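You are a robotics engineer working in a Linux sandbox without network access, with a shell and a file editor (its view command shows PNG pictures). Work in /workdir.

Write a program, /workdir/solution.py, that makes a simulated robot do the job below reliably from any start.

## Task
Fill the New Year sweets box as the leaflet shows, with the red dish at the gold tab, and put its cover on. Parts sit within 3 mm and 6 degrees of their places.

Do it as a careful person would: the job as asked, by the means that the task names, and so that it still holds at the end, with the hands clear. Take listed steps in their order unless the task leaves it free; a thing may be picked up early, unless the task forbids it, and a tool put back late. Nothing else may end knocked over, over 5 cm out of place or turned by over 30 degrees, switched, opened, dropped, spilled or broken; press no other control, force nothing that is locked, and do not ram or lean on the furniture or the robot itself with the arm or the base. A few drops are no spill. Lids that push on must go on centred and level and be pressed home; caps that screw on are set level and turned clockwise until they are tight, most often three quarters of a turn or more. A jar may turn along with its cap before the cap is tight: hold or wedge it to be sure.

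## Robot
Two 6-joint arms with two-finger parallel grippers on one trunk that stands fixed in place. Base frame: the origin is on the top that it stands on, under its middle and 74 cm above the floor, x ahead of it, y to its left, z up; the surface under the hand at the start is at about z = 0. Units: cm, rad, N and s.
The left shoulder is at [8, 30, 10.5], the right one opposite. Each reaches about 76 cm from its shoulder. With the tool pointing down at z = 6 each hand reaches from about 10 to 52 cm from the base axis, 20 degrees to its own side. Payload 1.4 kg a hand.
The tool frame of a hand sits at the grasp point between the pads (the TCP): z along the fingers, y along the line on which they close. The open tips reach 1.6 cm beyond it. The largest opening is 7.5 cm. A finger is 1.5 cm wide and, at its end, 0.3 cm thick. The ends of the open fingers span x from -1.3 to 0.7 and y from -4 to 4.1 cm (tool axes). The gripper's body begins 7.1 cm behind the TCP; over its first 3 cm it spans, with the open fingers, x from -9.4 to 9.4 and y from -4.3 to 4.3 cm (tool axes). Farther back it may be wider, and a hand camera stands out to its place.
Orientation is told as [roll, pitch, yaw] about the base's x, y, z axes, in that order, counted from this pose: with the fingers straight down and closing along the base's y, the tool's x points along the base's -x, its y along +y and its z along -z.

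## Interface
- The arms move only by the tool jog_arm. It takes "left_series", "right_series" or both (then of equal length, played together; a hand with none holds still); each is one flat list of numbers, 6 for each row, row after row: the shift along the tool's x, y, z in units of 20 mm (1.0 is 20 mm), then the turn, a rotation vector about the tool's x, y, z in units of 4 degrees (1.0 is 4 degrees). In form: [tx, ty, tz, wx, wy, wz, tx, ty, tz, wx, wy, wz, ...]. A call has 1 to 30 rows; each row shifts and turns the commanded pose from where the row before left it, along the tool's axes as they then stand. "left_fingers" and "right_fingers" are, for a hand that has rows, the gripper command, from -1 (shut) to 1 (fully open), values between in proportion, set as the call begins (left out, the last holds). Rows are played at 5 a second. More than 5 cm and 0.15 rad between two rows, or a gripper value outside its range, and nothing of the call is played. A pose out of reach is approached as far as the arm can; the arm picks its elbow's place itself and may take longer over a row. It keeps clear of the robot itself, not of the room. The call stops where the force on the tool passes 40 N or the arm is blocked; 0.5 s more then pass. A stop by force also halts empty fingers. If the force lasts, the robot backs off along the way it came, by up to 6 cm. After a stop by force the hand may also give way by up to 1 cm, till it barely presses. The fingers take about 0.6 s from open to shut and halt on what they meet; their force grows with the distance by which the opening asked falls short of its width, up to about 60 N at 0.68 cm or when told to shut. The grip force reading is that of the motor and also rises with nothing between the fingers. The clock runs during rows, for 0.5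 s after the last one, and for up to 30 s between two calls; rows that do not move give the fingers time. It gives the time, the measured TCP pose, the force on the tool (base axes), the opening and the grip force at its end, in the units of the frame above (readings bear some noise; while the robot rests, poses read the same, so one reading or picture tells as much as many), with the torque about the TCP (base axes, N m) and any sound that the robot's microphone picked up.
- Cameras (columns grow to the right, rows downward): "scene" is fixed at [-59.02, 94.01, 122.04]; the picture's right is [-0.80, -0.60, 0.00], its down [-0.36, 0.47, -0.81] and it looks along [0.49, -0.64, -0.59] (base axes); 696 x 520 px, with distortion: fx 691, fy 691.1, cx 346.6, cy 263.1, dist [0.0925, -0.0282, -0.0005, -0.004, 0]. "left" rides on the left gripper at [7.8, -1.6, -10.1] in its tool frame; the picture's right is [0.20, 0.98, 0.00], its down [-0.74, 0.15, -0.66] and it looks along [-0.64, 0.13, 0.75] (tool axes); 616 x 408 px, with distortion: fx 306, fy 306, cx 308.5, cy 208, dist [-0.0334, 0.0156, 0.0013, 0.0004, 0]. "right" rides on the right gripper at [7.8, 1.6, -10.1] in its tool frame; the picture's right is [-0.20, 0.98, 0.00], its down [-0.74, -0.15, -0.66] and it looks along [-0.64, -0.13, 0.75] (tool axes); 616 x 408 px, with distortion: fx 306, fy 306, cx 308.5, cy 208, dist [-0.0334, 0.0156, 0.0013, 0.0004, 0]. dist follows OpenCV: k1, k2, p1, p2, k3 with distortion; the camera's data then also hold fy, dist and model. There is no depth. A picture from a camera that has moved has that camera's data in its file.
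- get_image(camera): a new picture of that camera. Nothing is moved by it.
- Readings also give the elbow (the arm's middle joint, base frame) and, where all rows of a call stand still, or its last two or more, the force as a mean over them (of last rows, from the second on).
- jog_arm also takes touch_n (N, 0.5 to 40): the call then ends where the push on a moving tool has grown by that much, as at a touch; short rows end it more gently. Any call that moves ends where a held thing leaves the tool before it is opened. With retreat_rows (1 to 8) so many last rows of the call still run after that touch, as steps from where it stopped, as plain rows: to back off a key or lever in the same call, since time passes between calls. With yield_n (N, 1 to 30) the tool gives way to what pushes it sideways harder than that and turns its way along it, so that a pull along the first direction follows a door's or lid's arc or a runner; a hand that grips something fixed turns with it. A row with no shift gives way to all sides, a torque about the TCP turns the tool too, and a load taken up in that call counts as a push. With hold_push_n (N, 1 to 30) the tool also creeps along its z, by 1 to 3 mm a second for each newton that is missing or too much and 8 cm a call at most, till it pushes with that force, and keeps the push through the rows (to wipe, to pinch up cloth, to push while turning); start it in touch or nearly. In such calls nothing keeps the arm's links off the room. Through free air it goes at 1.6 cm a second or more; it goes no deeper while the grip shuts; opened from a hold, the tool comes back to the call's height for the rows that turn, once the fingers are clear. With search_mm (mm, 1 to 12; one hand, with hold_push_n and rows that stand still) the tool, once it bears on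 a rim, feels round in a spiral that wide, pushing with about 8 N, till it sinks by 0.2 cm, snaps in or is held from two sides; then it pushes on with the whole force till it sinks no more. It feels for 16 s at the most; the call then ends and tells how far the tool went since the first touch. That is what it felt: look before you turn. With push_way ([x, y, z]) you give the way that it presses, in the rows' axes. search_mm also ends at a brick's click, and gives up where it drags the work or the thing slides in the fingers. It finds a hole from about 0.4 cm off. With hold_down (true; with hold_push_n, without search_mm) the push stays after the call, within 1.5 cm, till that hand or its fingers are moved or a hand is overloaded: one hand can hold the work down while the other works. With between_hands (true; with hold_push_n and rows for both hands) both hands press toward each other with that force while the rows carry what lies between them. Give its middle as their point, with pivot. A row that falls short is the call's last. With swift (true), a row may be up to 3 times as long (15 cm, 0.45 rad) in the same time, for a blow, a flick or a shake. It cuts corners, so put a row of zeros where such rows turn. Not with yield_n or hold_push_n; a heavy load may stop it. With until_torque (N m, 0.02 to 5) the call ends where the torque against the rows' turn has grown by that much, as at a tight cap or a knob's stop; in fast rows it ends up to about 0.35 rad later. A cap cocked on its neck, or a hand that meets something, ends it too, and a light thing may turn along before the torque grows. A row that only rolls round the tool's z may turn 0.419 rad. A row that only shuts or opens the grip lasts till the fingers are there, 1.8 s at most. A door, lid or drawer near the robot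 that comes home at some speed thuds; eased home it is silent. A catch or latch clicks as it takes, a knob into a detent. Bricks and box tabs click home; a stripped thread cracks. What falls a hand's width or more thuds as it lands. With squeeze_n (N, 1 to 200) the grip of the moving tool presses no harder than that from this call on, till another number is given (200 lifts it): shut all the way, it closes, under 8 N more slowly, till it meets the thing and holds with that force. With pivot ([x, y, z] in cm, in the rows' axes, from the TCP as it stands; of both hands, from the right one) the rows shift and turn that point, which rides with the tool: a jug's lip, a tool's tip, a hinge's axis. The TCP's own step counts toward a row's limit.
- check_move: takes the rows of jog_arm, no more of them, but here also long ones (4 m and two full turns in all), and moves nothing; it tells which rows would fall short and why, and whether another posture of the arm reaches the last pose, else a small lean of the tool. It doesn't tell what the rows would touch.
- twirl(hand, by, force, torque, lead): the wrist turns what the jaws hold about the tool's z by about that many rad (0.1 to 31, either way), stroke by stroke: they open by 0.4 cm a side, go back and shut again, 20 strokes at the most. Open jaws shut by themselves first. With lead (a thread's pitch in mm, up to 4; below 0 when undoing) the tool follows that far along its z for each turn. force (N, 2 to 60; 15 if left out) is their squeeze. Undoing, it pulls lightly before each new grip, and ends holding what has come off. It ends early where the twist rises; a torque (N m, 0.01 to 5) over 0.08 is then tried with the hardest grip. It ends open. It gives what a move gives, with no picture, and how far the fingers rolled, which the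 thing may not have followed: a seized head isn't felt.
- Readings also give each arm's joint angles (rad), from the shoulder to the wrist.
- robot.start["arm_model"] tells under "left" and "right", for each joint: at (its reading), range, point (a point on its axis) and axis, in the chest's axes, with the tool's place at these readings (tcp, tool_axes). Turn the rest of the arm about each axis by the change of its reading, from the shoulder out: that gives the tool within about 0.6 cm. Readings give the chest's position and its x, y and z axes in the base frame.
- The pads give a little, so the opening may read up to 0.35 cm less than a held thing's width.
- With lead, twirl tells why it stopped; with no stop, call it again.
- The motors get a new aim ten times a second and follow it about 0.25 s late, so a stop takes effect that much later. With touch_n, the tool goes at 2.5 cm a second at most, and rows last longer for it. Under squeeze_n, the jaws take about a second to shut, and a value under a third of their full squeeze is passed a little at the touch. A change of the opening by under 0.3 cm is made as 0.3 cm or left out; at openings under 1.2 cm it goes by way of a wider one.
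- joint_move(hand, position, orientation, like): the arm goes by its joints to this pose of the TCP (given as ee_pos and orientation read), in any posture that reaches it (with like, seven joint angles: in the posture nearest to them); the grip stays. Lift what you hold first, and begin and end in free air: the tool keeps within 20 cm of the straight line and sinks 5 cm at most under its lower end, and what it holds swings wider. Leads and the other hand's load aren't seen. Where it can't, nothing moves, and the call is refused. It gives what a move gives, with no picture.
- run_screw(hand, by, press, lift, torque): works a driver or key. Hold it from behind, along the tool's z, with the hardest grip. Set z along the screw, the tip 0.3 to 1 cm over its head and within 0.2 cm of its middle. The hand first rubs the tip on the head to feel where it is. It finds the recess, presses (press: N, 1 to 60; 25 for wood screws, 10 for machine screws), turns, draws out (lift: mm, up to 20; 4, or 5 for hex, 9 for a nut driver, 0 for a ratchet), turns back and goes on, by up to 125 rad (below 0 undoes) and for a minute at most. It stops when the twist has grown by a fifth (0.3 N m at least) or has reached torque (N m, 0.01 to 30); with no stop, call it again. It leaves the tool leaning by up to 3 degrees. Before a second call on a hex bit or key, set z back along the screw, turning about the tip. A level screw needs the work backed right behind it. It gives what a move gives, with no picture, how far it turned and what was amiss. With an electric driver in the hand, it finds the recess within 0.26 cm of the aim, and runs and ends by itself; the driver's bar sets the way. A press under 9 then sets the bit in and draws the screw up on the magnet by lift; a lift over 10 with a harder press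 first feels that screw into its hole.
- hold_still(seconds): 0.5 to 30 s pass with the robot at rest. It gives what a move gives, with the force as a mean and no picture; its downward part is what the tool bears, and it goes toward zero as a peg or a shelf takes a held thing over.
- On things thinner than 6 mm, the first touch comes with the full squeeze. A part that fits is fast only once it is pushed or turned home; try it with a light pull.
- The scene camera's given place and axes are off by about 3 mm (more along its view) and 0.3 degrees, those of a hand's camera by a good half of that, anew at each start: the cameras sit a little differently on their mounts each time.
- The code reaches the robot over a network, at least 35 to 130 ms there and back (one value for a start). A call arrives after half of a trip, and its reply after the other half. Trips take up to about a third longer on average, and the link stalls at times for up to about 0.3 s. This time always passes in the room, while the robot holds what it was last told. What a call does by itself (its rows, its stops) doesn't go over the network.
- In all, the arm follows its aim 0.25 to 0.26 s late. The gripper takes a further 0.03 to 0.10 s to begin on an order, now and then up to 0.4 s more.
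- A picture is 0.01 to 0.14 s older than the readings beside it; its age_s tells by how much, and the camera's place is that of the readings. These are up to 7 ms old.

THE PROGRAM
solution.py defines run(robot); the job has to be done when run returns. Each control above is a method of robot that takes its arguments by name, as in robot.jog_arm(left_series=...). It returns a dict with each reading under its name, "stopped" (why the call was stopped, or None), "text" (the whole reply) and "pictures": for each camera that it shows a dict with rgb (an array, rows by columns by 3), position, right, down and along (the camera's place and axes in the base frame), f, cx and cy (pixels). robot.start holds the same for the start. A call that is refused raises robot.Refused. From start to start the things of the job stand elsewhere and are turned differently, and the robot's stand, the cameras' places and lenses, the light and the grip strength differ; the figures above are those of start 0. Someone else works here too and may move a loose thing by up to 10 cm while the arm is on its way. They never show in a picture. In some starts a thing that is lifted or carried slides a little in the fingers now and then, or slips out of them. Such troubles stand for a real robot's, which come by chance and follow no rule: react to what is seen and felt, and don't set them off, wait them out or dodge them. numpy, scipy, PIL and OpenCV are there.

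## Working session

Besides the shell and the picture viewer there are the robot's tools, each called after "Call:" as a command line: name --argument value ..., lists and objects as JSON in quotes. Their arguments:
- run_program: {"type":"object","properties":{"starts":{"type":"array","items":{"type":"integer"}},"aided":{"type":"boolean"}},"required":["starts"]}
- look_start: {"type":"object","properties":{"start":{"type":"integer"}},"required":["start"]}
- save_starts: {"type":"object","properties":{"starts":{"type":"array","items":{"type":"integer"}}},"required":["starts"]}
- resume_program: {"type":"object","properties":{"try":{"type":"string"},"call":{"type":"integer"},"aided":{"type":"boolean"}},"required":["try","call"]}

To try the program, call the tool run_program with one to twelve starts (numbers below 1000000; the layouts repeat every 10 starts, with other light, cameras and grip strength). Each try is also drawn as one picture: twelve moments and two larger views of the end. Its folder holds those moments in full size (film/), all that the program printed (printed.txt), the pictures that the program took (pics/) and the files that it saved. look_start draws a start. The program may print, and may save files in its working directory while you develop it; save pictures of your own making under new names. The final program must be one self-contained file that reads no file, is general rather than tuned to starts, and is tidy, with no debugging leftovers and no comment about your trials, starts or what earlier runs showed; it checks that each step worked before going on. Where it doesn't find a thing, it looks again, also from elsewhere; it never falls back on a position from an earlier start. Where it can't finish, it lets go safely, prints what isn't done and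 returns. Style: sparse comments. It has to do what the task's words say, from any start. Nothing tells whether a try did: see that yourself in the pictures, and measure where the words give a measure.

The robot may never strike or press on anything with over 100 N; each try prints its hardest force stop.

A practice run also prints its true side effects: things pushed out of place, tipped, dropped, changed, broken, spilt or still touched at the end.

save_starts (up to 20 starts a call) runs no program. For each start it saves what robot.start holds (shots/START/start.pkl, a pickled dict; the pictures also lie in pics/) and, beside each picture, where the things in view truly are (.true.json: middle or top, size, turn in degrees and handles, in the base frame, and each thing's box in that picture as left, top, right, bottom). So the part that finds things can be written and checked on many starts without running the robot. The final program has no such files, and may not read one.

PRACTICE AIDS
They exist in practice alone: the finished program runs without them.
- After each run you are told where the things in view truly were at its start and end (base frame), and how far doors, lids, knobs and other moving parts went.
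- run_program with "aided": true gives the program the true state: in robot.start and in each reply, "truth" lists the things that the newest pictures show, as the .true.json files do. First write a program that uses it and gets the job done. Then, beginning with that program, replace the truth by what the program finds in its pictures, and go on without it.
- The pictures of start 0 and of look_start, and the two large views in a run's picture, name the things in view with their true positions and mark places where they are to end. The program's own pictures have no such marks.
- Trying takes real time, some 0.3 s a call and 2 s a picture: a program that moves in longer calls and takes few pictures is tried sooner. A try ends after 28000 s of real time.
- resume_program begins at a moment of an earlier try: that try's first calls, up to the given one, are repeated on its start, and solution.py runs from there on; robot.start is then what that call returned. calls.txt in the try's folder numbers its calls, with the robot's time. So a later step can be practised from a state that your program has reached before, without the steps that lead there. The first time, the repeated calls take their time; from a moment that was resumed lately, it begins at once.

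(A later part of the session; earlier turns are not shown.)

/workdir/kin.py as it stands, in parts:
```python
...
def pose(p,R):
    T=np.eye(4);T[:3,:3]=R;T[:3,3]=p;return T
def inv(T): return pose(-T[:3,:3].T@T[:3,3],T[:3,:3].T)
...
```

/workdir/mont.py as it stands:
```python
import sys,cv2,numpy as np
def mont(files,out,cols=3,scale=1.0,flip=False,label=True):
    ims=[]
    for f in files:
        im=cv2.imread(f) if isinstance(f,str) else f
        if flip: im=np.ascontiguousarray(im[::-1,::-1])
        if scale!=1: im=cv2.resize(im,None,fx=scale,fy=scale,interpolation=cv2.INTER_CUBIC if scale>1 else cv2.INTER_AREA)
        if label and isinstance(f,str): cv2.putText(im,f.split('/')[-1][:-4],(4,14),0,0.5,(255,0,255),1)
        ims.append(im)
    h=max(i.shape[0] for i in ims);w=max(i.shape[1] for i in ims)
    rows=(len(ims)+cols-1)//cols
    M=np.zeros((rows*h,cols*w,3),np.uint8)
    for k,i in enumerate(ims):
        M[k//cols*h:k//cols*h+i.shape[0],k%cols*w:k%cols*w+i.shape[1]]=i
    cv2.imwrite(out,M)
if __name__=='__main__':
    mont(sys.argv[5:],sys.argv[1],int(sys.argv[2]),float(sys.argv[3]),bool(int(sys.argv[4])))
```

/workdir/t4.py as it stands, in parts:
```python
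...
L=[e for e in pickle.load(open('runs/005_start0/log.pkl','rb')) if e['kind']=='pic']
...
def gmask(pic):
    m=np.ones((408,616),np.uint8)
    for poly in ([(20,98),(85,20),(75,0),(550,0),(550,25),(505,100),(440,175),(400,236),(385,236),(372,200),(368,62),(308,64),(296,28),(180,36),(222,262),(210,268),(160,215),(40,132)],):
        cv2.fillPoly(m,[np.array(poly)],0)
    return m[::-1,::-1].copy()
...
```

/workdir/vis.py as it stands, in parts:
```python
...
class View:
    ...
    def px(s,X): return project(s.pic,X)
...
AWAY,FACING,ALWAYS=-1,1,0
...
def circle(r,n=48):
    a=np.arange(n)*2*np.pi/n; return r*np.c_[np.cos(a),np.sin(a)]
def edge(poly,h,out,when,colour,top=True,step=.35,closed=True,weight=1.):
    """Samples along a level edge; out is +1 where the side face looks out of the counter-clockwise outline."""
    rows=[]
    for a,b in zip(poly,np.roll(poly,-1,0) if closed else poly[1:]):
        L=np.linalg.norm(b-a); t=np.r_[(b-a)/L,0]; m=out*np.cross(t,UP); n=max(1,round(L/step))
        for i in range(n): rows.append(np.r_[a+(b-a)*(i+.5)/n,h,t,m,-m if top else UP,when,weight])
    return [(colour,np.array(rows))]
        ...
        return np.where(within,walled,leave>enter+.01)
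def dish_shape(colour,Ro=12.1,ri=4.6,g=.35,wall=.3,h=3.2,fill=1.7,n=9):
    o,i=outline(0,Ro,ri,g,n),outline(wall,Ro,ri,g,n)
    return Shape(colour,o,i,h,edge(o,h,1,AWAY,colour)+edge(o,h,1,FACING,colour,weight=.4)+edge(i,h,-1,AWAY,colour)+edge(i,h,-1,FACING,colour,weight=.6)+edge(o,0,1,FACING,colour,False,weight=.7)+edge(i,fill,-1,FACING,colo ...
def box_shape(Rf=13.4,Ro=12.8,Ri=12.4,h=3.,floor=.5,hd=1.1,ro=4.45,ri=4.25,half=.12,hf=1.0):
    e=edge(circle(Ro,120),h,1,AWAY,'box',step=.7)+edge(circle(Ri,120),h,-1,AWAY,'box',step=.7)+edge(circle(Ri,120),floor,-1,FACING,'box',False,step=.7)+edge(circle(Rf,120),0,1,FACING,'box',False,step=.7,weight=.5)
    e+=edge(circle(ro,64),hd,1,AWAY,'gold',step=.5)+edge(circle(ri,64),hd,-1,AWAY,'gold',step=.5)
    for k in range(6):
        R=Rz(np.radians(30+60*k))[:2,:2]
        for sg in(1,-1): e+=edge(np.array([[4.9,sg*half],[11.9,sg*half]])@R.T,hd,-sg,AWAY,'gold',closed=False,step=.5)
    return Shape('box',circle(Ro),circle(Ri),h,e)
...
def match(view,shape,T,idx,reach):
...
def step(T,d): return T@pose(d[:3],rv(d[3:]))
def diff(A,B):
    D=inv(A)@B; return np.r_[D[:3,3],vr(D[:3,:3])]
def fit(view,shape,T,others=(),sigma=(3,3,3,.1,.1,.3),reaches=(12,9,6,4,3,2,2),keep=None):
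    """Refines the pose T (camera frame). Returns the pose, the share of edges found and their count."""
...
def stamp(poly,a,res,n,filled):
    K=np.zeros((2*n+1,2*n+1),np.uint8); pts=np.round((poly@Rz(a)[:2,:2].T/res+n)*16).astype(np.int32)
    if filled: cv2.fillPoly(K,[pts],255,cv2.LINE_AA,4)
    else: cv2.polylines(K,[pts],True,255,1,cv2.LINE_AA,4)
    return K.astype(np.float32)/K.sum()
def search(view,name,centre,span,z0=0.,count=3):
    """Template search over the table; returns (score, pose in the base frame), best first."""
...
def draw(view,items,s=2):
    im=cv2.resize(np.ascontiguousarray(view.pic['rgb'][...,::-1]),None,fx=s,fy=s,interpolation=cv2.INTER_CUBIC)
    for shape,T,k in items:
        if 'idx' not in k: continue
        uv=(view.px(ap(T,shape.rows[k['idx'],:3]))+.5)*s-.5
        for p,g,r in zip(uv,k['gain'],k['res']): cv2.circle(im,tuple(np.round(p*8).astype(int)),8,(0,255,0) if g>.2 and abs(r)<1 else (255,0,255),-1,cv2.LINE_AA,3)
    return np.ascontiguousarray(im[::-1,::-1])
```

View /tmp/a.png

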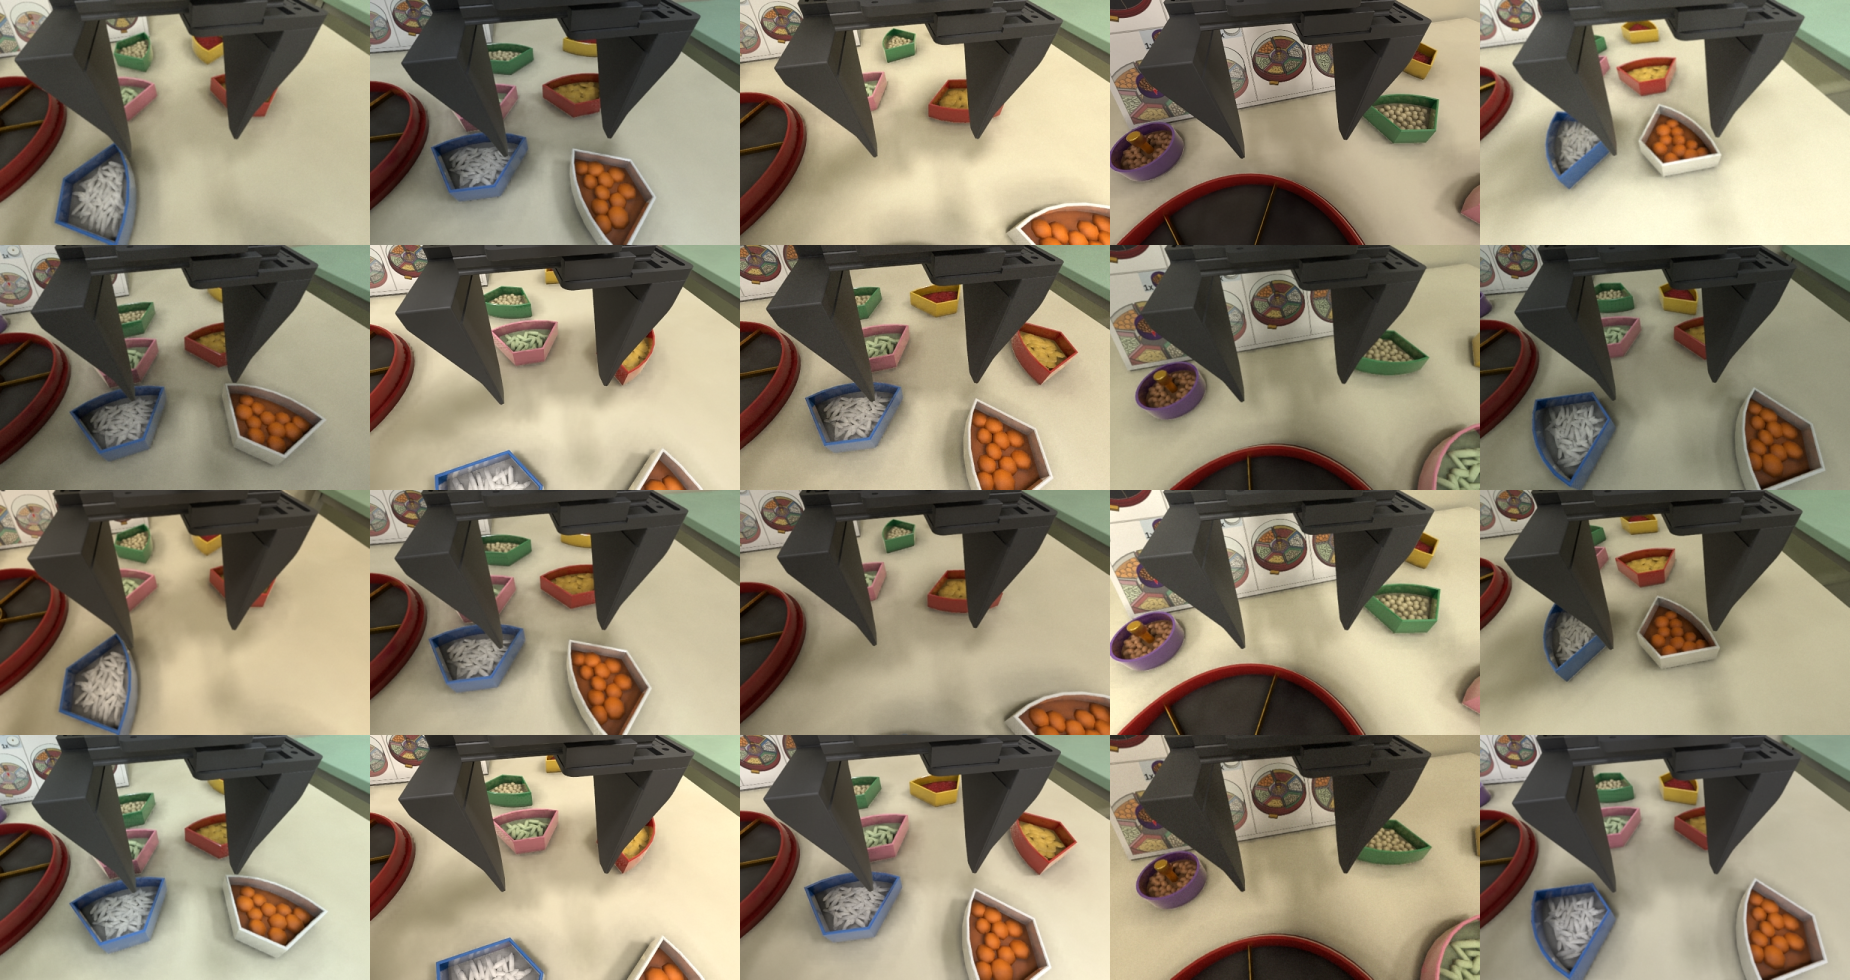

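```bash
cd /workdir; sed -i 's|return K.astype(np.float32)/K.sum()|return (K/K.sum()).astype(np.float32)|' vis.py; python3 t4.py
```

```text
0 red [0.97, 0.89, 0.88] 0.76 80 [-0.5  -2.16  0.2 ] [-3.16 -3.86 -3.88] 0.1
0 green [1.28, 1.14, 1.13] 0.6 80 [1.82 0.23 0.9 ] [ 3.62 -1.8  -2.58] 0.1
0 pink [1.16, 1.02, 0.94] 0.86 86 [ 0.09 -1.08  0.29] [-2.36 -1.66 -2.98] 0.1
1 red [0.68, 0.64, 0.64] 0.89 55 [-0.59 -1.8   0.05] [-2.86 -4.1  -3.22] 0.09
1 green [1.2, 1.08, 1.08] 0.65 80 [1.42 0.11 0.75] [ 3.58 -2.22 -2.68] 0.1
1 pink [1.08, 0.95, 0.91] 0.8 84 [ 0.01 -0.79  0.05] [-2.91 -1.12 -2.79] 0.09
2 green [1.17, 1.05, 0.96] 0.35 45 [ 1.65  2.12 -1.32] [-1.14 -7.33 -6.97] 0.1
2 blue [0.47, 0.46, 0.45] 0.32 11 [ 1.06  0.17 -0.75] [ -0.36  -0.06 122.62] 0.08
2 pink [1.23, 1.07, 1.05] 0.76 94 [ 0.32 -1.09  0.27] [ 0.92 -3.59 -1.64] 0.09
3 red [0.62, 0.57, 0.54] 0.8 41 [-0.3  -3.51 -0.12] [-0.45 -4.5  -0.42] 0.09
3 green [1.04, 1.03, 1.0] 0.15 10 [ 3.18  2.59 -0.61] [  1.07  -0.53 -47.22] 0.09
3 blue [1.22, 1.11, 1.09] 0.54 77 [ 0.67 -0.15 -0.87] [ 3.1  -3.69 -3.62] 0.1
3 pink [1.13, 0.97, 0.96] 0.72 93 [ 0.56 -1.65 -0.07] [-4.36 -2.98 -3.56] 0.1
4 green [1.19, 1.09, 1.02] 0.66 86 [2.1  0.44 1.14] [ 4.18 -2.85 -3.34] 0.1
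4 blue [0.67, 0.66, 0.62] 0.76 35 [ 1.05  0.32 -0.37] [ 2.83 -1.24 -2.85] 0.09
4 pink [1.25, 1.06, 1.01] 0.9 114 [ 0.57 -1.28  0.23] [ 0.59 -3.31 -1.86] 0.1
5 red [0.66, 0.6, 0.58] 0.57 80 [ 0.16 -3.97  0.62] [-1.18 -5.49 -2.66] 0.1
5 green [0.59, 0.51, 0.5] 0.41 53 [2.75 1.87 0.87] [ -4.08   0.7  -12.89] 0.09
5 yellow [0.51, 0.5, 0.49] 0.16 11 [-0.67  1.25  0.86] [ -5.14  -1.87 -44.78] 0.08
5 pink [1.21, 1.2, 1.19] 0.42 55 [ 1.45 -1.34  0.01] [ 0.6  -3.08 -3.18] 0.09
6 red [0.97, 0.8, 0.79] 0.68 75 [-0.4  -2.01  0.27] [-3.73 -3.23 -2.84] 0.1
6 yellow [0.46, 0.42, 0.42] 0.72 38 [-3.19 -0.42 -0.04] [-2.38  4.71 -1.68] 0.08
7 red [0.88, 0.79, 0.73] 0.92 104 [-0.55 -2.13  0.68] [-2.68 -1.37 -2.05] 0.1
7 green [0.93, 0.87, 0.79] 0.7 83 [ 1.58  0.97 -0.85] [ 1.57 -3.06 -2.53] 0.1
8 red [0.91, 0.84, 0.76] 0.78 77 [-0.31 -2.78  0.22] [-6.57 -1.55 -1.77] 0.1
8 blue [0.45, 0.44, 0.44] 0.12 7 [ 4.69  3.83 -0.41] [ 1.77  0.36 -4.25] 0.09
9 red [0.59, 0.57, 0.56] 0.27 13 [-1.69 -3.17  1.36] [   0.74   -0.77 -119.68] 0.09
9 white [0.87, 0.87, 0.86] 0.12 16 [ 0.03 -1.81 -1.32] [  1.01   0.92 -99.5 ] 0.1
10 red [0.47, 0.47, 0.46] 0.7 22 [ 1.68 -4.21 -0.49] [ 2.6  -1.97 -0.02] 0.08
10 blue [1.08, 0.96, 0.92] 0.85 89 [ 1.05 -0.31 -0.  ] [ 2.02 -0.57 -2.81] 0.09
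10 pink [0.77, 0.77, 0.71] 0.67 52 [ 0.28 -2.17  0.54] [-5.15 -2.38 -2.75] 0.09
```

```bash
cd /workdir; cat > ba.py <<'E'
from t4 import *
from scipy.optimize import least_squares
def bundle(obs,make,par,free,rounds=4,fixw=None):
    # obs: list of [view,name,T,others]
    for it in range(rounds):
        data=[]
        for o in obs:
            sh=make(o[1],**par);k={}
            o[2],q,c=fit(o[0],sh,o[2],o[3],reaches=(4,3,2),keep=k)
            k2=match(o[0],sh,o[2],k['idx'],4 if it<2 else 2.5)
            data.append((sh,k['idx'],k2,q))
        print('quality',np.round([d[3] for d in data],2))
        base={n:make(n,**par) for n in set(o[1] for o in obs)}
        def rows(n,p):
            r=make(n,**p).rows
            return r[:,:3] if len(r)==len(base[n].rows) else None
        D={}
        for n in base:
            D[n]=[]
            for f in free:
                r=rows(n,{**par,f:par[f]+1e-4})
                D[n].append((r-base[n].rows[:,:3])/1e-4 if r is not None else (base[n].rows[:,:3]-rows(n,{**par,f:par[f]-1e-4}))/1e-4)
            D[n]=np.array(D[n])
        def res(x):
            out=[]
            for i,(o,(sh,idx,(q,n,g),_)) in enumerate(zip(obs,data)):
                P=sh.rows[idx,:3]+np.tensordot(x[:len(free)],D[o[1]][:,idx],1)
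                out.append(((o[0].px(ap(step(o[2],x[len(free)+6*i:][:6]),P))-q)*n).sum(1)*np.sqrt(g))
            return np.concatenate(out)
        s=least_squares(res,np.zeros(len(free)+6*len(obs)),loss='cauchy',f_scale=.5 if it>1 else 1.,max_nfev=15)
        for f,d in zip(free,s.x): par[f]+=float(d)
        for i,o in enumerate(obs): o[2]=step(o[2],s.x[len(free)+6*i:][:6])
        print({k:round(v,3) for k,v in par.items()},'mad',np.median(np.abs(s.fun[s.fun!=0])).round(3))
    return par
if __name__=='__main__':
    F=pickle.load(open('/tmp/fits.pkl','rb'))
    V={i:View(L[i]['pic'],free=gmask(L[i]['pic'])) for i in range(11)}
    for n in (9,7,5,13):
        obs=[[V[i],nn,T,()] for i,nn,T,q,c in F if q>.53 and c>74 and T[2,3]<24]
        par=bundle(obs,dish_shape,dict(Ro=12.1,ri=4.6,g=.35,wall=.3,h=3.2,fill=1.7,n=n),['Ro','ri','g','wall','fill'])
        if n==9:
            ims=[]
            for o in obs:
                k={};sh=dish_shape(o[1],**par);T,q,c=fit(o[0],sh,o[2],reaches=(2,),keep=k);im=draw(o[0],[(sh,T,k)],3)
                u,v=(np.array([616,408])-o[0].px(ap(T,np.array([0,0,2.]))))*3
                ims.append(cv2.getRectSubPix(im,(640,520),(float(u),float(v))))
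            mont(ims[:9],'/tmp/a.png',3)
E
python3 ba.py
```

```text
quality [0.85 0.83 0.77 0.51 0.71 0.89 0.67 0.92 0.8  0.85]
{'Ro': 13.431, 'ri': 4.963, 'g': 0.232, 'wall': 0.334, 'h': 3.2, 'fill': 1.315, 'n': 9} mad 0.234
quality [0.89 0.85 0.84 0.63 0.69 0.9  0.83 0.95 0.82 0.88]
{'Ro': 13.582, 'ri': 5.082, 'g': 0.268, 'wall': 0.332, 'h': 3.2, 'fill': 1.263, 'n': 9} mad 0.225
quality [0.93 0.85 0.84 0.62 0.69 0.9  0.82 0.9  0.84 0.86]
{'Ro': 13.909, 'ri': 5.228, 'g': 0.292, 'wall': 0.341, 'h': 3.2, 'fill': 1.222, 'n': 9} mad 0.191
quality [0.92 0.85 0.85 0.61 0.68 0.88 0.82 0.94 0.84 0.86]
{'Ro': 13.962, 'ri': 5.25, 'g': 0.3, 'wall': 0.345, 'h': 3.2, 'fill': 1.22, 'n': 9} mad 0.179
quality [0.87 0.81 0.76 0.54 0.73 0.89 0.69 0.9  0.81 0.88]
{'Ro': 13.434, 'ri': 4.961, 'g': 0.232, 'wall': 0.334, 'h': 3.2, 'fill': 1.311, 'n': 7} mad 0.218
quality [0.91 0.84 0.85 0.63 0.69 0.9  0.83 0.94 0.84 0.87]
{'Ro': 13.606, 'ri': 5.077, 'g': 0.263, 'wall': 0.333, 'h': 3.2, 'fill': 1.264, 'n': 7} mad 0.2
quality [0.93 0.86 0.85 0.65 0.7  0.89 0.83 0.92 0.84 0.87]
{'Ro': 13.915, 'ri': 5.223, 'g': 0.291, 'wall': 0.343, 'h': 3.2, 'fill': 1.223, 'n': 7} mad 0.166
quality [0.94 0.86 0.85 0.62 0.7  0.89 0.82 0.93 0.83 0.86]
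{'Ro': 13.968, 'ri': 5.246, 'g': 0.299, 'wall': 0.347, 'h': 3.2, 'fill': 1.223, 'n': 7} mad 0.162
quality [0.85 0.74 0.72 0.53 0.69 0.87 0.66 0.9  0.77 0.86]
{'Ro': 13.417, 'ri': 4.914, 'g': 0.213, 'wall': 0.336, 'h': 3.2, 'fill': 1.334, 'n': 5} mad 0.303
quality [0.89 0.79 0.82 0.6  0.66 0.87 0.8  0.92 0.79 0.86]
{'Ro': 13.571, 'ri': 5.018, 'g': 0.239, 'wall': 0.335, 'h': 3.2, 'fill': 1.269, 'n': 5} mad 0.281
quality [0.89 0.79 0.82 0.64 0.65 0.86 0.8  0.89 0.79 0.84]
{'Ro': 13.862, 'ri': 5.154, 'g': 0.266, 'wall': 0.342, 'h': 3.2, 'fill': 1.229, 'n': 5} mad 0.234
quality [0.9  0.79 0.82 0.59 0.65 0.86 0.79 0.92 0.78 0.83]
{'Ro': 13.956, 'ri': 5.194, 'g': 0.273, 'wall': 0.35, 'h': 3.2, 'fill': 1.222, 'n': 5} mad 0.226
quality [0.87 0.81 0.78 0.54 0.72 0.91 0.68 0.92 0.78 0.86]
{'Ro': 13.405, 'ri': 4.958, 'g': 0.234, 'wall': 0.332, 'h': 3.2, 'fill': 1.316, 'n': 13} mad 0.238
quality [0.9  0.83 0.85 0.64 0.69 0.89 0.83 0.93 0.83 0.86]
{'Ro': 13.59, 'ri': 5.086, 'g': 0.267, 'wall': 0.333, 'h': 3.2, 'fill': 1.255, 'n': 13} mad 0.211
quality [0.93 0.85 0.86 0.64 0.69 0.89 0.83 0.91 0.84 0.86]
{'Ro': 13.899, 'ri': 5.23, 'g': 0.294, 'wall': 0.34, 'h': 3.2, 'fill': 1.227, 'n': 13} mad 0.188
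quality [0.92 0.85 0.86 0.62 0.67 0.88 0.83 0.92 0.84 0.86]
{'Ro': 13.949, 'ri': 5.241, 'g': 0.293, 'wall': 0.346, 'h': 3.2, 'fill': 1.221, 'n': 13} mad 0.18
```

View /tmp/a.png

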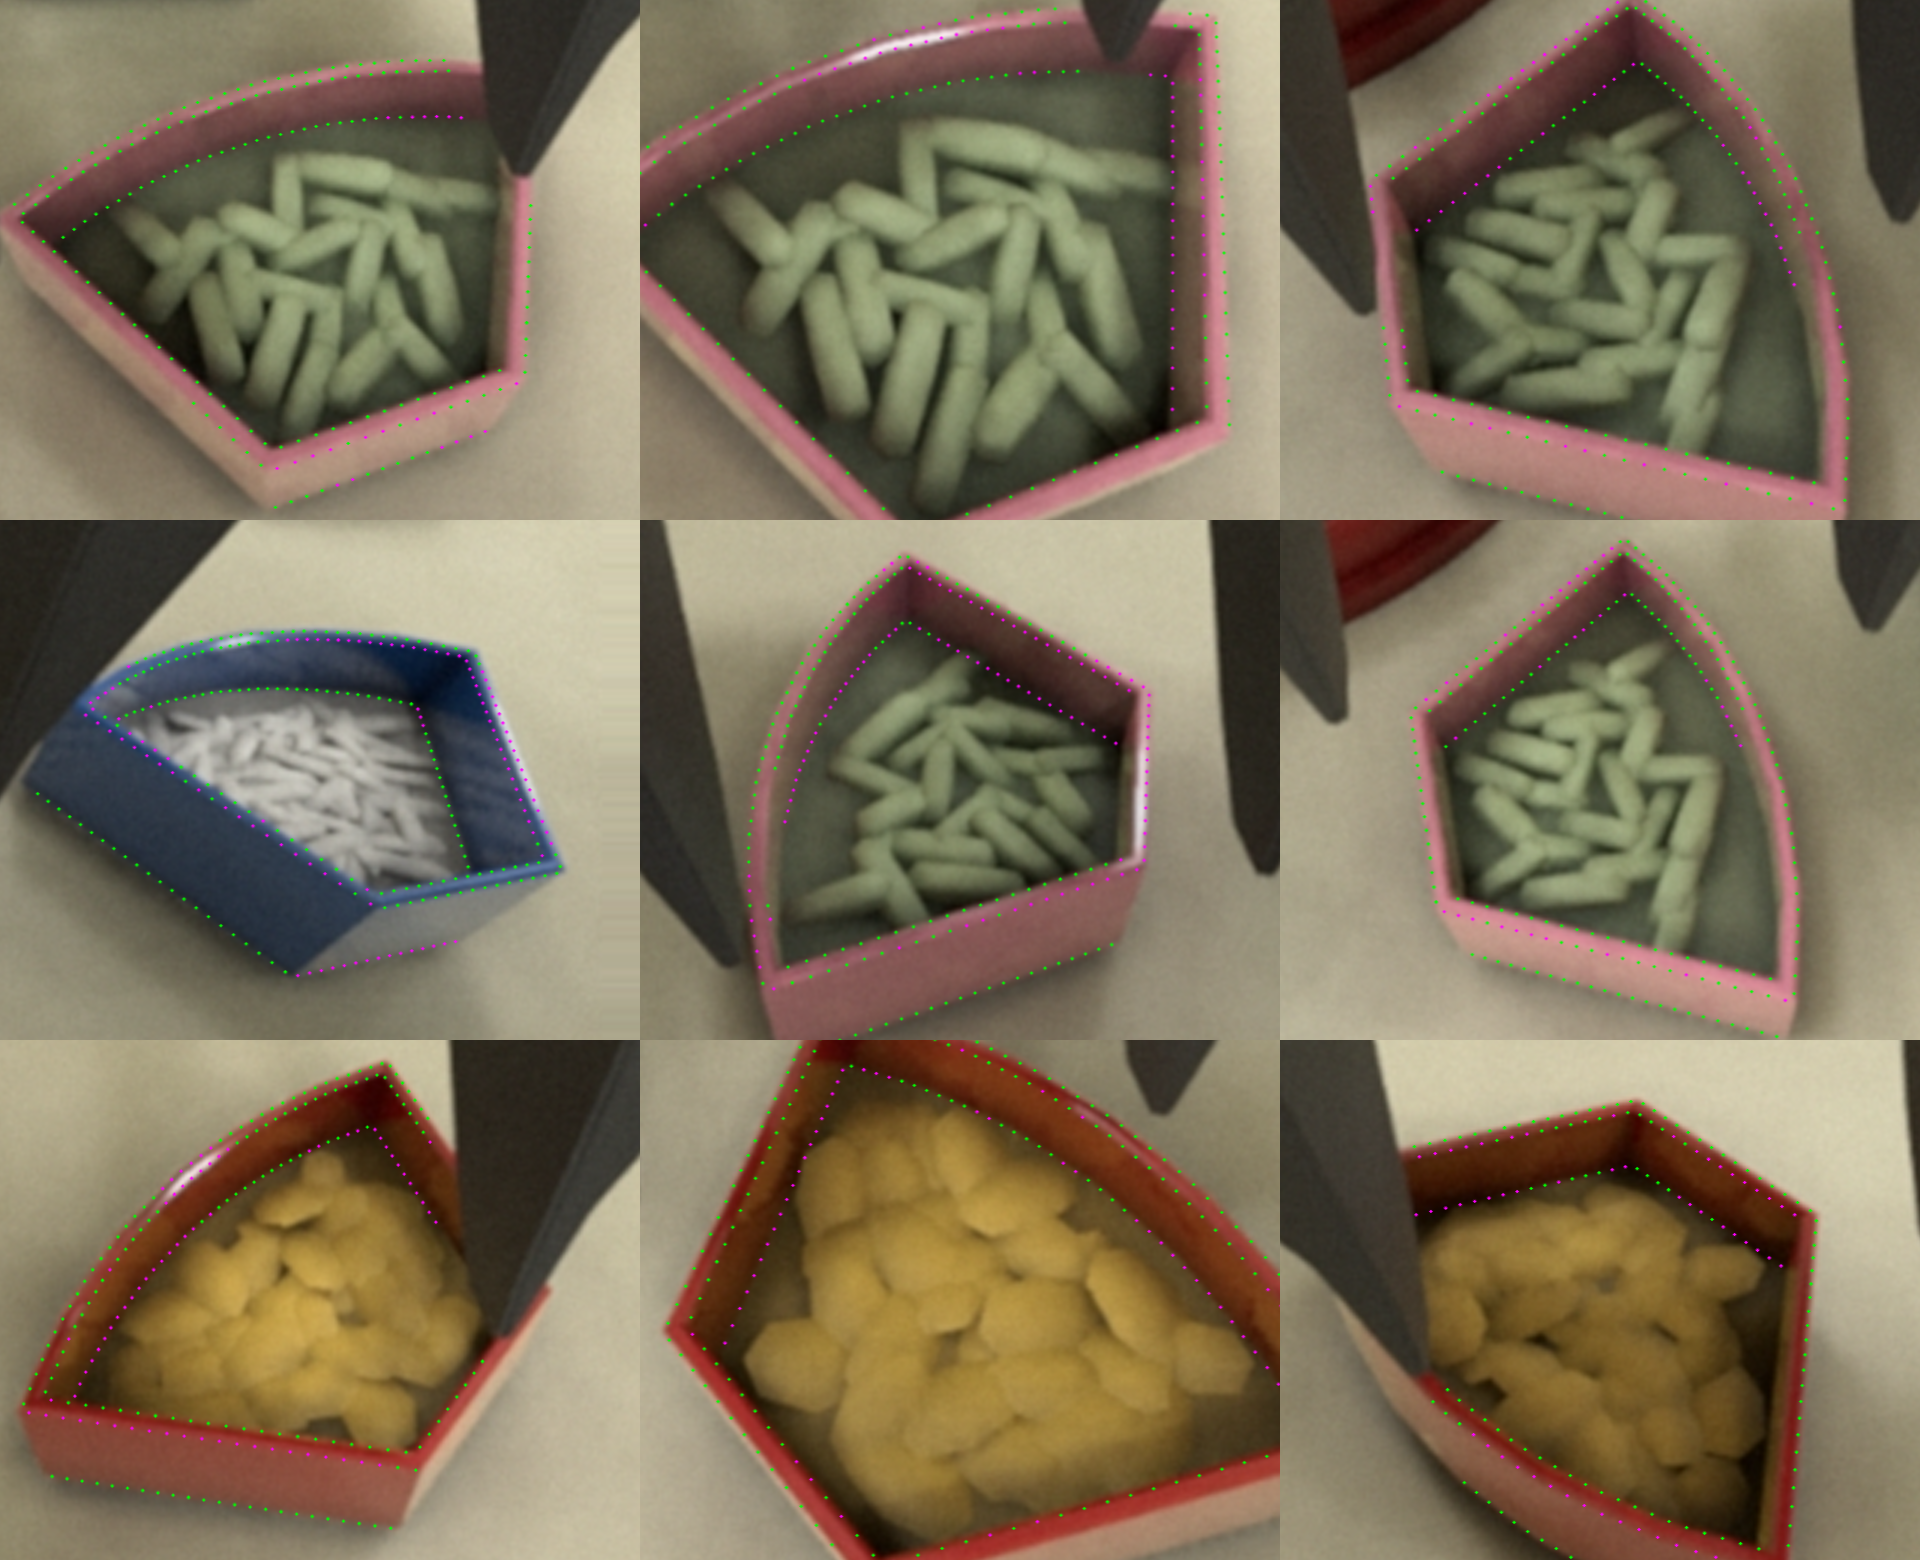

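```bash
cd /workdir; sed -i 's|def dish_shape(colour,Ro=12.1,ri=4.6,g=.35,wall=.3,h=3.2,fill=1.7,n=9)|def dish_shape(colour,Ro=12.,ri=4.5,g=.27,wall=.3,h=2.77,fill=1.05,n=7)|' vis.py
cat > t5.py <<'E'
from ba import *
LB=[e for e in pickle.load(open('runs/004_start0/log.pkl','rb')) if e['kind']=='pic'][:8]
obs=[]
for e in LB:
    v=View(e['pic'],free=gmask(e['pic']))
    c=search(v,'box',TP['box'][:2,3],6)
    T=inv(v.C)@c[0][1]@pose([0,0,0],TP['box'][:3,:3]);k={}
    T,q,n=fit(v,box_shape(),T,reaches=(25,18,12,9,6,4,3,2),keep=k)
    d=diff(TP['box'],v.C@T);print(round(c[0][0],2),round(q,2),n,d[:3],np.degrees(d[3:]))
    obs.append([v,'box',T,()])
par=dict(Rf=13.4,Ro=12.8,Ri=12.4,h=3.,floor=.5,hd=1.1,ro=4.45,ri=4.25,half=.12)
mk=lambda n,**p:box_shape(**p)
par=bundle(obs,mk,par,['Ro','Ri','h','floor','hd','ro','ri','half'],rounds=6)
ims=[]
for o in obs:
    k={};sh=box_shape(**par);T,q,c=fit(o[0],sh,o[2],reaches=(2,),keep=k);ims.append(draw(o[0],[(sh,T,k)],2)[150:,100:1100])
    d=diff(TP['box'],o[0].C@T);print(round(q,2),c,d[:3],np.degrees(d[3:]))
mont([ims[i] for i in(0,1,4,5)],'/tmp/a.png',2,.9)
E
python3 t5.py
```

```text
1.0 0.53 151 [-2.   -0.59  1.29] [-0.66  4.43 -3.02]
0.88 0.53 117 [-1.77 -0.14  1.81] [-0.46  4.08 -3.34]
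0.88 0.38 104 [-1.58 -1.11  0.34] [ 0.76  4.5  -2.99]
0.88 0.43 111 [-2.39 -0.13  0.2 ] [-1.27  3.28 -3.95]
0.84 0.42 119 [-1.61 -0.83  0.46] [-3.86  4.98 -2.31]
0.86 0.42 119 [-1.68 -0.12  0.38] [-0.17  3.93 -3.28]
0.88 0.4 101 [-1.58 -0.93  0.03] [-0.61  2.4  -2.97]
0.67 0.51 102 [-1.06 -1.06 -0.4 ] [-1.16  3.67 -2.76]
quality [0.51 0.54 0.41 0.44 0.4  0.41 0.4  0.48]
{'Rf': 13.4, 'Ro': 12.747, 'Ri': 12.376, 'h': 2.495, 'floor': 0.376, 'hd': 1.563, 'ro': 4.404, 'ri': 4.22, 'half': 0.088} mad 0.145
quality [0.94 0.93 0.81 0.86 0.81 0.74 0.94 0.96]
{'Rf': 13.4, 'Ro': 12.589, 'Ri': 12.202, 'h': 1.934, 'floor': -0.104, 'hd': 1.081, 'ro': 4.335, 'ri': 4.156, 'half': 0.09} mad 0.143
quality [0.97 0.94 0.89 0.9  0.93 0.81 0.98 0.97]
{'Rf': 13.4, 'Ro': 12.575, 'Ri': 12.225, 'h': 1.975, 'floor': -16.098, 'hd': 1.099, 'ro': 4.338, 'ri': 4.159, 'half': 0.088} mad 0.116
quality [0.97 0.93 0.89 0.9  0.93 0.8  0.98 0.97]
{'Rf': 13.4, 'Ro': 12.574, 'Ri': 12.223, 'h': 1.966, 'floor': -17.098, 'hd': 1.091, 'ro': 4.338, 'ri': 4.158, 'half': 0.089} mad 0.115
quality [0.97 0.93 0.89 0.9  0.93 0.81 0.98 0.97]
{'Rf': 13.4, 'Ro': 12.584, 'Ri': 12.233, 'h': 2.009, 'floor': -20.084, 'hd': 1.132, 'ro': 4.342, 'ri': 4.162, 'half': 0.089} mad 0.117
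quality [0.97 0.92 0.89 0.9  0.93 0.8  0.98 0.97]
{'Rf': 13.4, 'Ro': 12.577, 'Ri': 12.226, 'h': 1.976, 'floor': -23.074, 'hd': 1.1, 'ro': 4.34, 'ri': 4.159, 'half': 0.089} mad 0.112
0.97 227 [-1.56 -0.49  1.85] [-0.67  3.77 -2.87]
0.9 179 [-1.34 -0.04  2.17] [-0.45  3.84 -3.3 ]
0.89 181 [-1.56 -0.68  1.68] [-1.19  3.98 -2.9 ]
0.9 168 [-2.15 -0.41  1.57] [-0.39  4.3  -3.15]
0.93 199 [-1.39 -1.23  1.44] [-1.2   4.29 -2.93]
0.8 183 [-1.53  0.1   1.67] [-0.1   4.15 -3.28]
0.98 182 [-1.02 -0.84  1.27] [-0.82  4.05 -2.97]
0.97 138 [-0.9  -1.09  0.85] [-0.84  4.18 -3.11]
```

View /tmp/a.png

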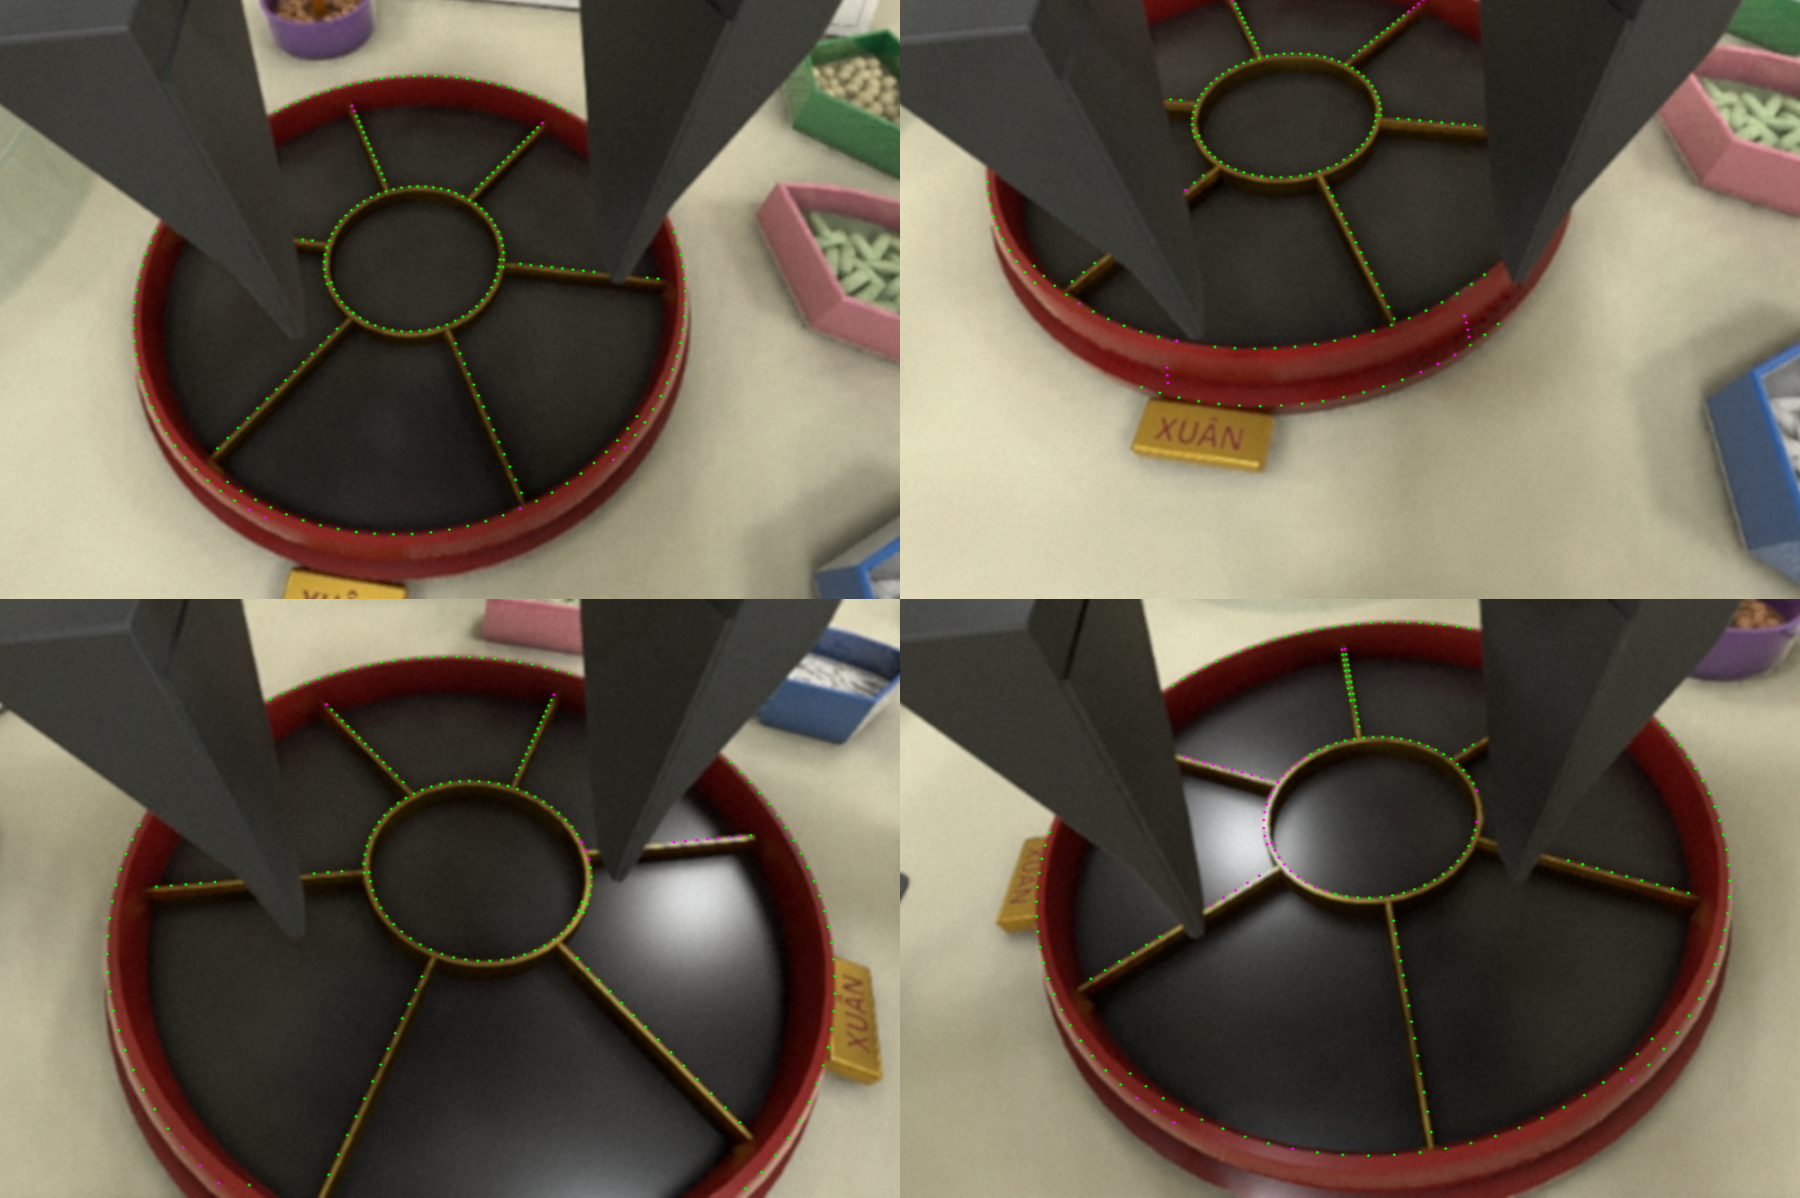

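```bash
cd /workdir; python3 - <<'E'
s=open('vis.py').read()
s=s.replace("def box_shape(Rf=13.4,Ro=12.8,Ri=12.4,h=3.,floor=.5,hd=1.1,ro=4.45,ri=4.25,half=.12,hf=1.0):","def box_shape(Rf=13.4,Ro=12.65,Ri=12.3,h=3.,floor=1.,hd=2.1,ro=4.37,ri=4.18,half=.09,hf=1.0,z0=0.):")
s=s.replace("edge(circle(Rf,120),0,1,FACING,'box',False,step=.7,weight=.5)","edge(circle(Rf,120),z0,1,FACING,'box',False,step=.7,weight=.5)+edge(circle(Rf,120),hf,1,AWAY,'box',step=.7,weight=.5)")
open('vis.py','w').write(s)
s=open('t5.py').read()
s=s.replace("par=dict(Rf=13.4,Ro=12.8,Ri=12.4,h=3.,floor=.5,hd=1.1,ro=4.45,ri=4.25,half=.12)","par=dict(Rf=13.4,Ro=12.65,Ri=12.3,h=3.,floor=1.,hd=2.1,ro=4.37,ri=4.18,half=.09,hf=1.0,z0=0.)")
s=s.replace("['Ro','Ri','h','floor','hd','ro','ri','half'],rounds=6","['Ro','Ri','z0','floor','hd','ro','ri','half','hf'],rounds=5")
s+='''
for o in obs:
    v=o[0];C=TP['box']@inv(o[2]);v.C=C
    for n in('pink','blue','green'):
        sh=dish_shape(n);T,q,c=fit(v,sh,inv(C)@TP[n]@pose([0,0,.2],np.eye(3)),reaches=(9,6,4,3,2,2))
        if c>55 and q>.6:
            d=diff(TP[n],C@T);print(n,round(q,2),c,d[:3],np.degrees(d[3:]))
pickle.dump([o[2] for o in obs],open('/tmp/boxT.pkl','wb'))
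'''
open('t5.py','w').write(s)
E
python3 t5.py | tail -22
```

```text
quality [0.87 0.87 0.75 0.79 0.77 0.69 0.85 0.75]
{'Rf': 13.4, 'Ro': 12.588, 'Ri': 12.199, 'h': 3.0, 'floor': 0.966, 'hd': 2.15, 'ro': 4.334, 'ri': 4.154, 'half': 0.09, 'hf': 1.071, 'z0': 1.024} mad 0.153
quality [0.94 0.93 0.79 0.85 0.81 0.77 0.94 0.96]
{'Rf': 13.4, 'Ro': 12.597, 'Ri': 12.206, 'h': 3.0, 'floor': 0.965, 'hd': 2.154, 'ro': 4.336, 'ri': 4.157, 'half': 0.09, 'hf': 1.162, 'z0': 1.052} mad 0.149
quality [0.93 0.92 0.79 0.84 0.83 0.76 0.93 0.96]
{'Rf': 13.4, 'Ro': 12.596, 'Ri': 12.205, 'h': 3.0, 'floor': 0.964, 'hd': 2.157, 'ro': 4.338, 'ri': 4.156, 'half': 0.093, 'hf': 1.173, 'z0': 1.063} mad 0.132
quality [0.94 0.93 0.8  0.84 0.82 0.76 0.93 0.94]
{'Rf': 13.4, 'Ro': 12.597, 'Ri': 12.206, 'h': 3.0, 'floor': 0.964, 'hd': 2.157, 'ro': 4.338, 'ri': 4.156, 'half': 0.092, 'hf': 1.178, 'z0': 1.06} mad 0.134
quality [0.94 0.93 0.8  0.84 0.82 0.76 0.94 0.94]
{'Rf': 13.4, 'Ro': 12.597, 'Ri': 12.207, 'h': 3.0, 'floor': 0.962, 'hd': 2.155, 'ro': 4.338, 'ri': 4.157, 'half': 0.092, 'hf': 1.181, 'z0': 1.057} mad 0.133
0.94 292 [-1.65 -0.5   0.79] [-0.73  3.99 -2.91]
0.93 216 [-1.42 -0.04  1.11] [-0.47  3.99 -3.3 ]
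0.8 221 [-1.63 -0.71  0.62] [-1.3   3.94 -2.89]
0.84 218 [-2.23 -0.41  0.51] [-0.26  4.28 -3.18]
0.82 237 [-1.48 -1.24  0.38] [-1.05  4.31 -2.94]
0.76 231 [-1.61  0.09  0.61] [-0.29  4.2  -3.26]
0.93 230 [-1.1  -0.85  0.22] [-0.85  4.14 -2.96]
0.95 184 [-0.97 -1.11 -0.19] [-0.83  4.17 -3.12]
pink 0.81 105 [-0.73 -0.41  0.42] [-0.25  0.37  0.44]
pink 0.72 85 [-1.27  0.01  0.73] [1.97 1.22 0.88]
blue 0.93 74 [ 0.35 -0.77  0.29] [ 0.1  -1.19  0.59]
green 0.66 59 [-0.78 -1.13  0.87] [1.23 1.24 2.03]
```

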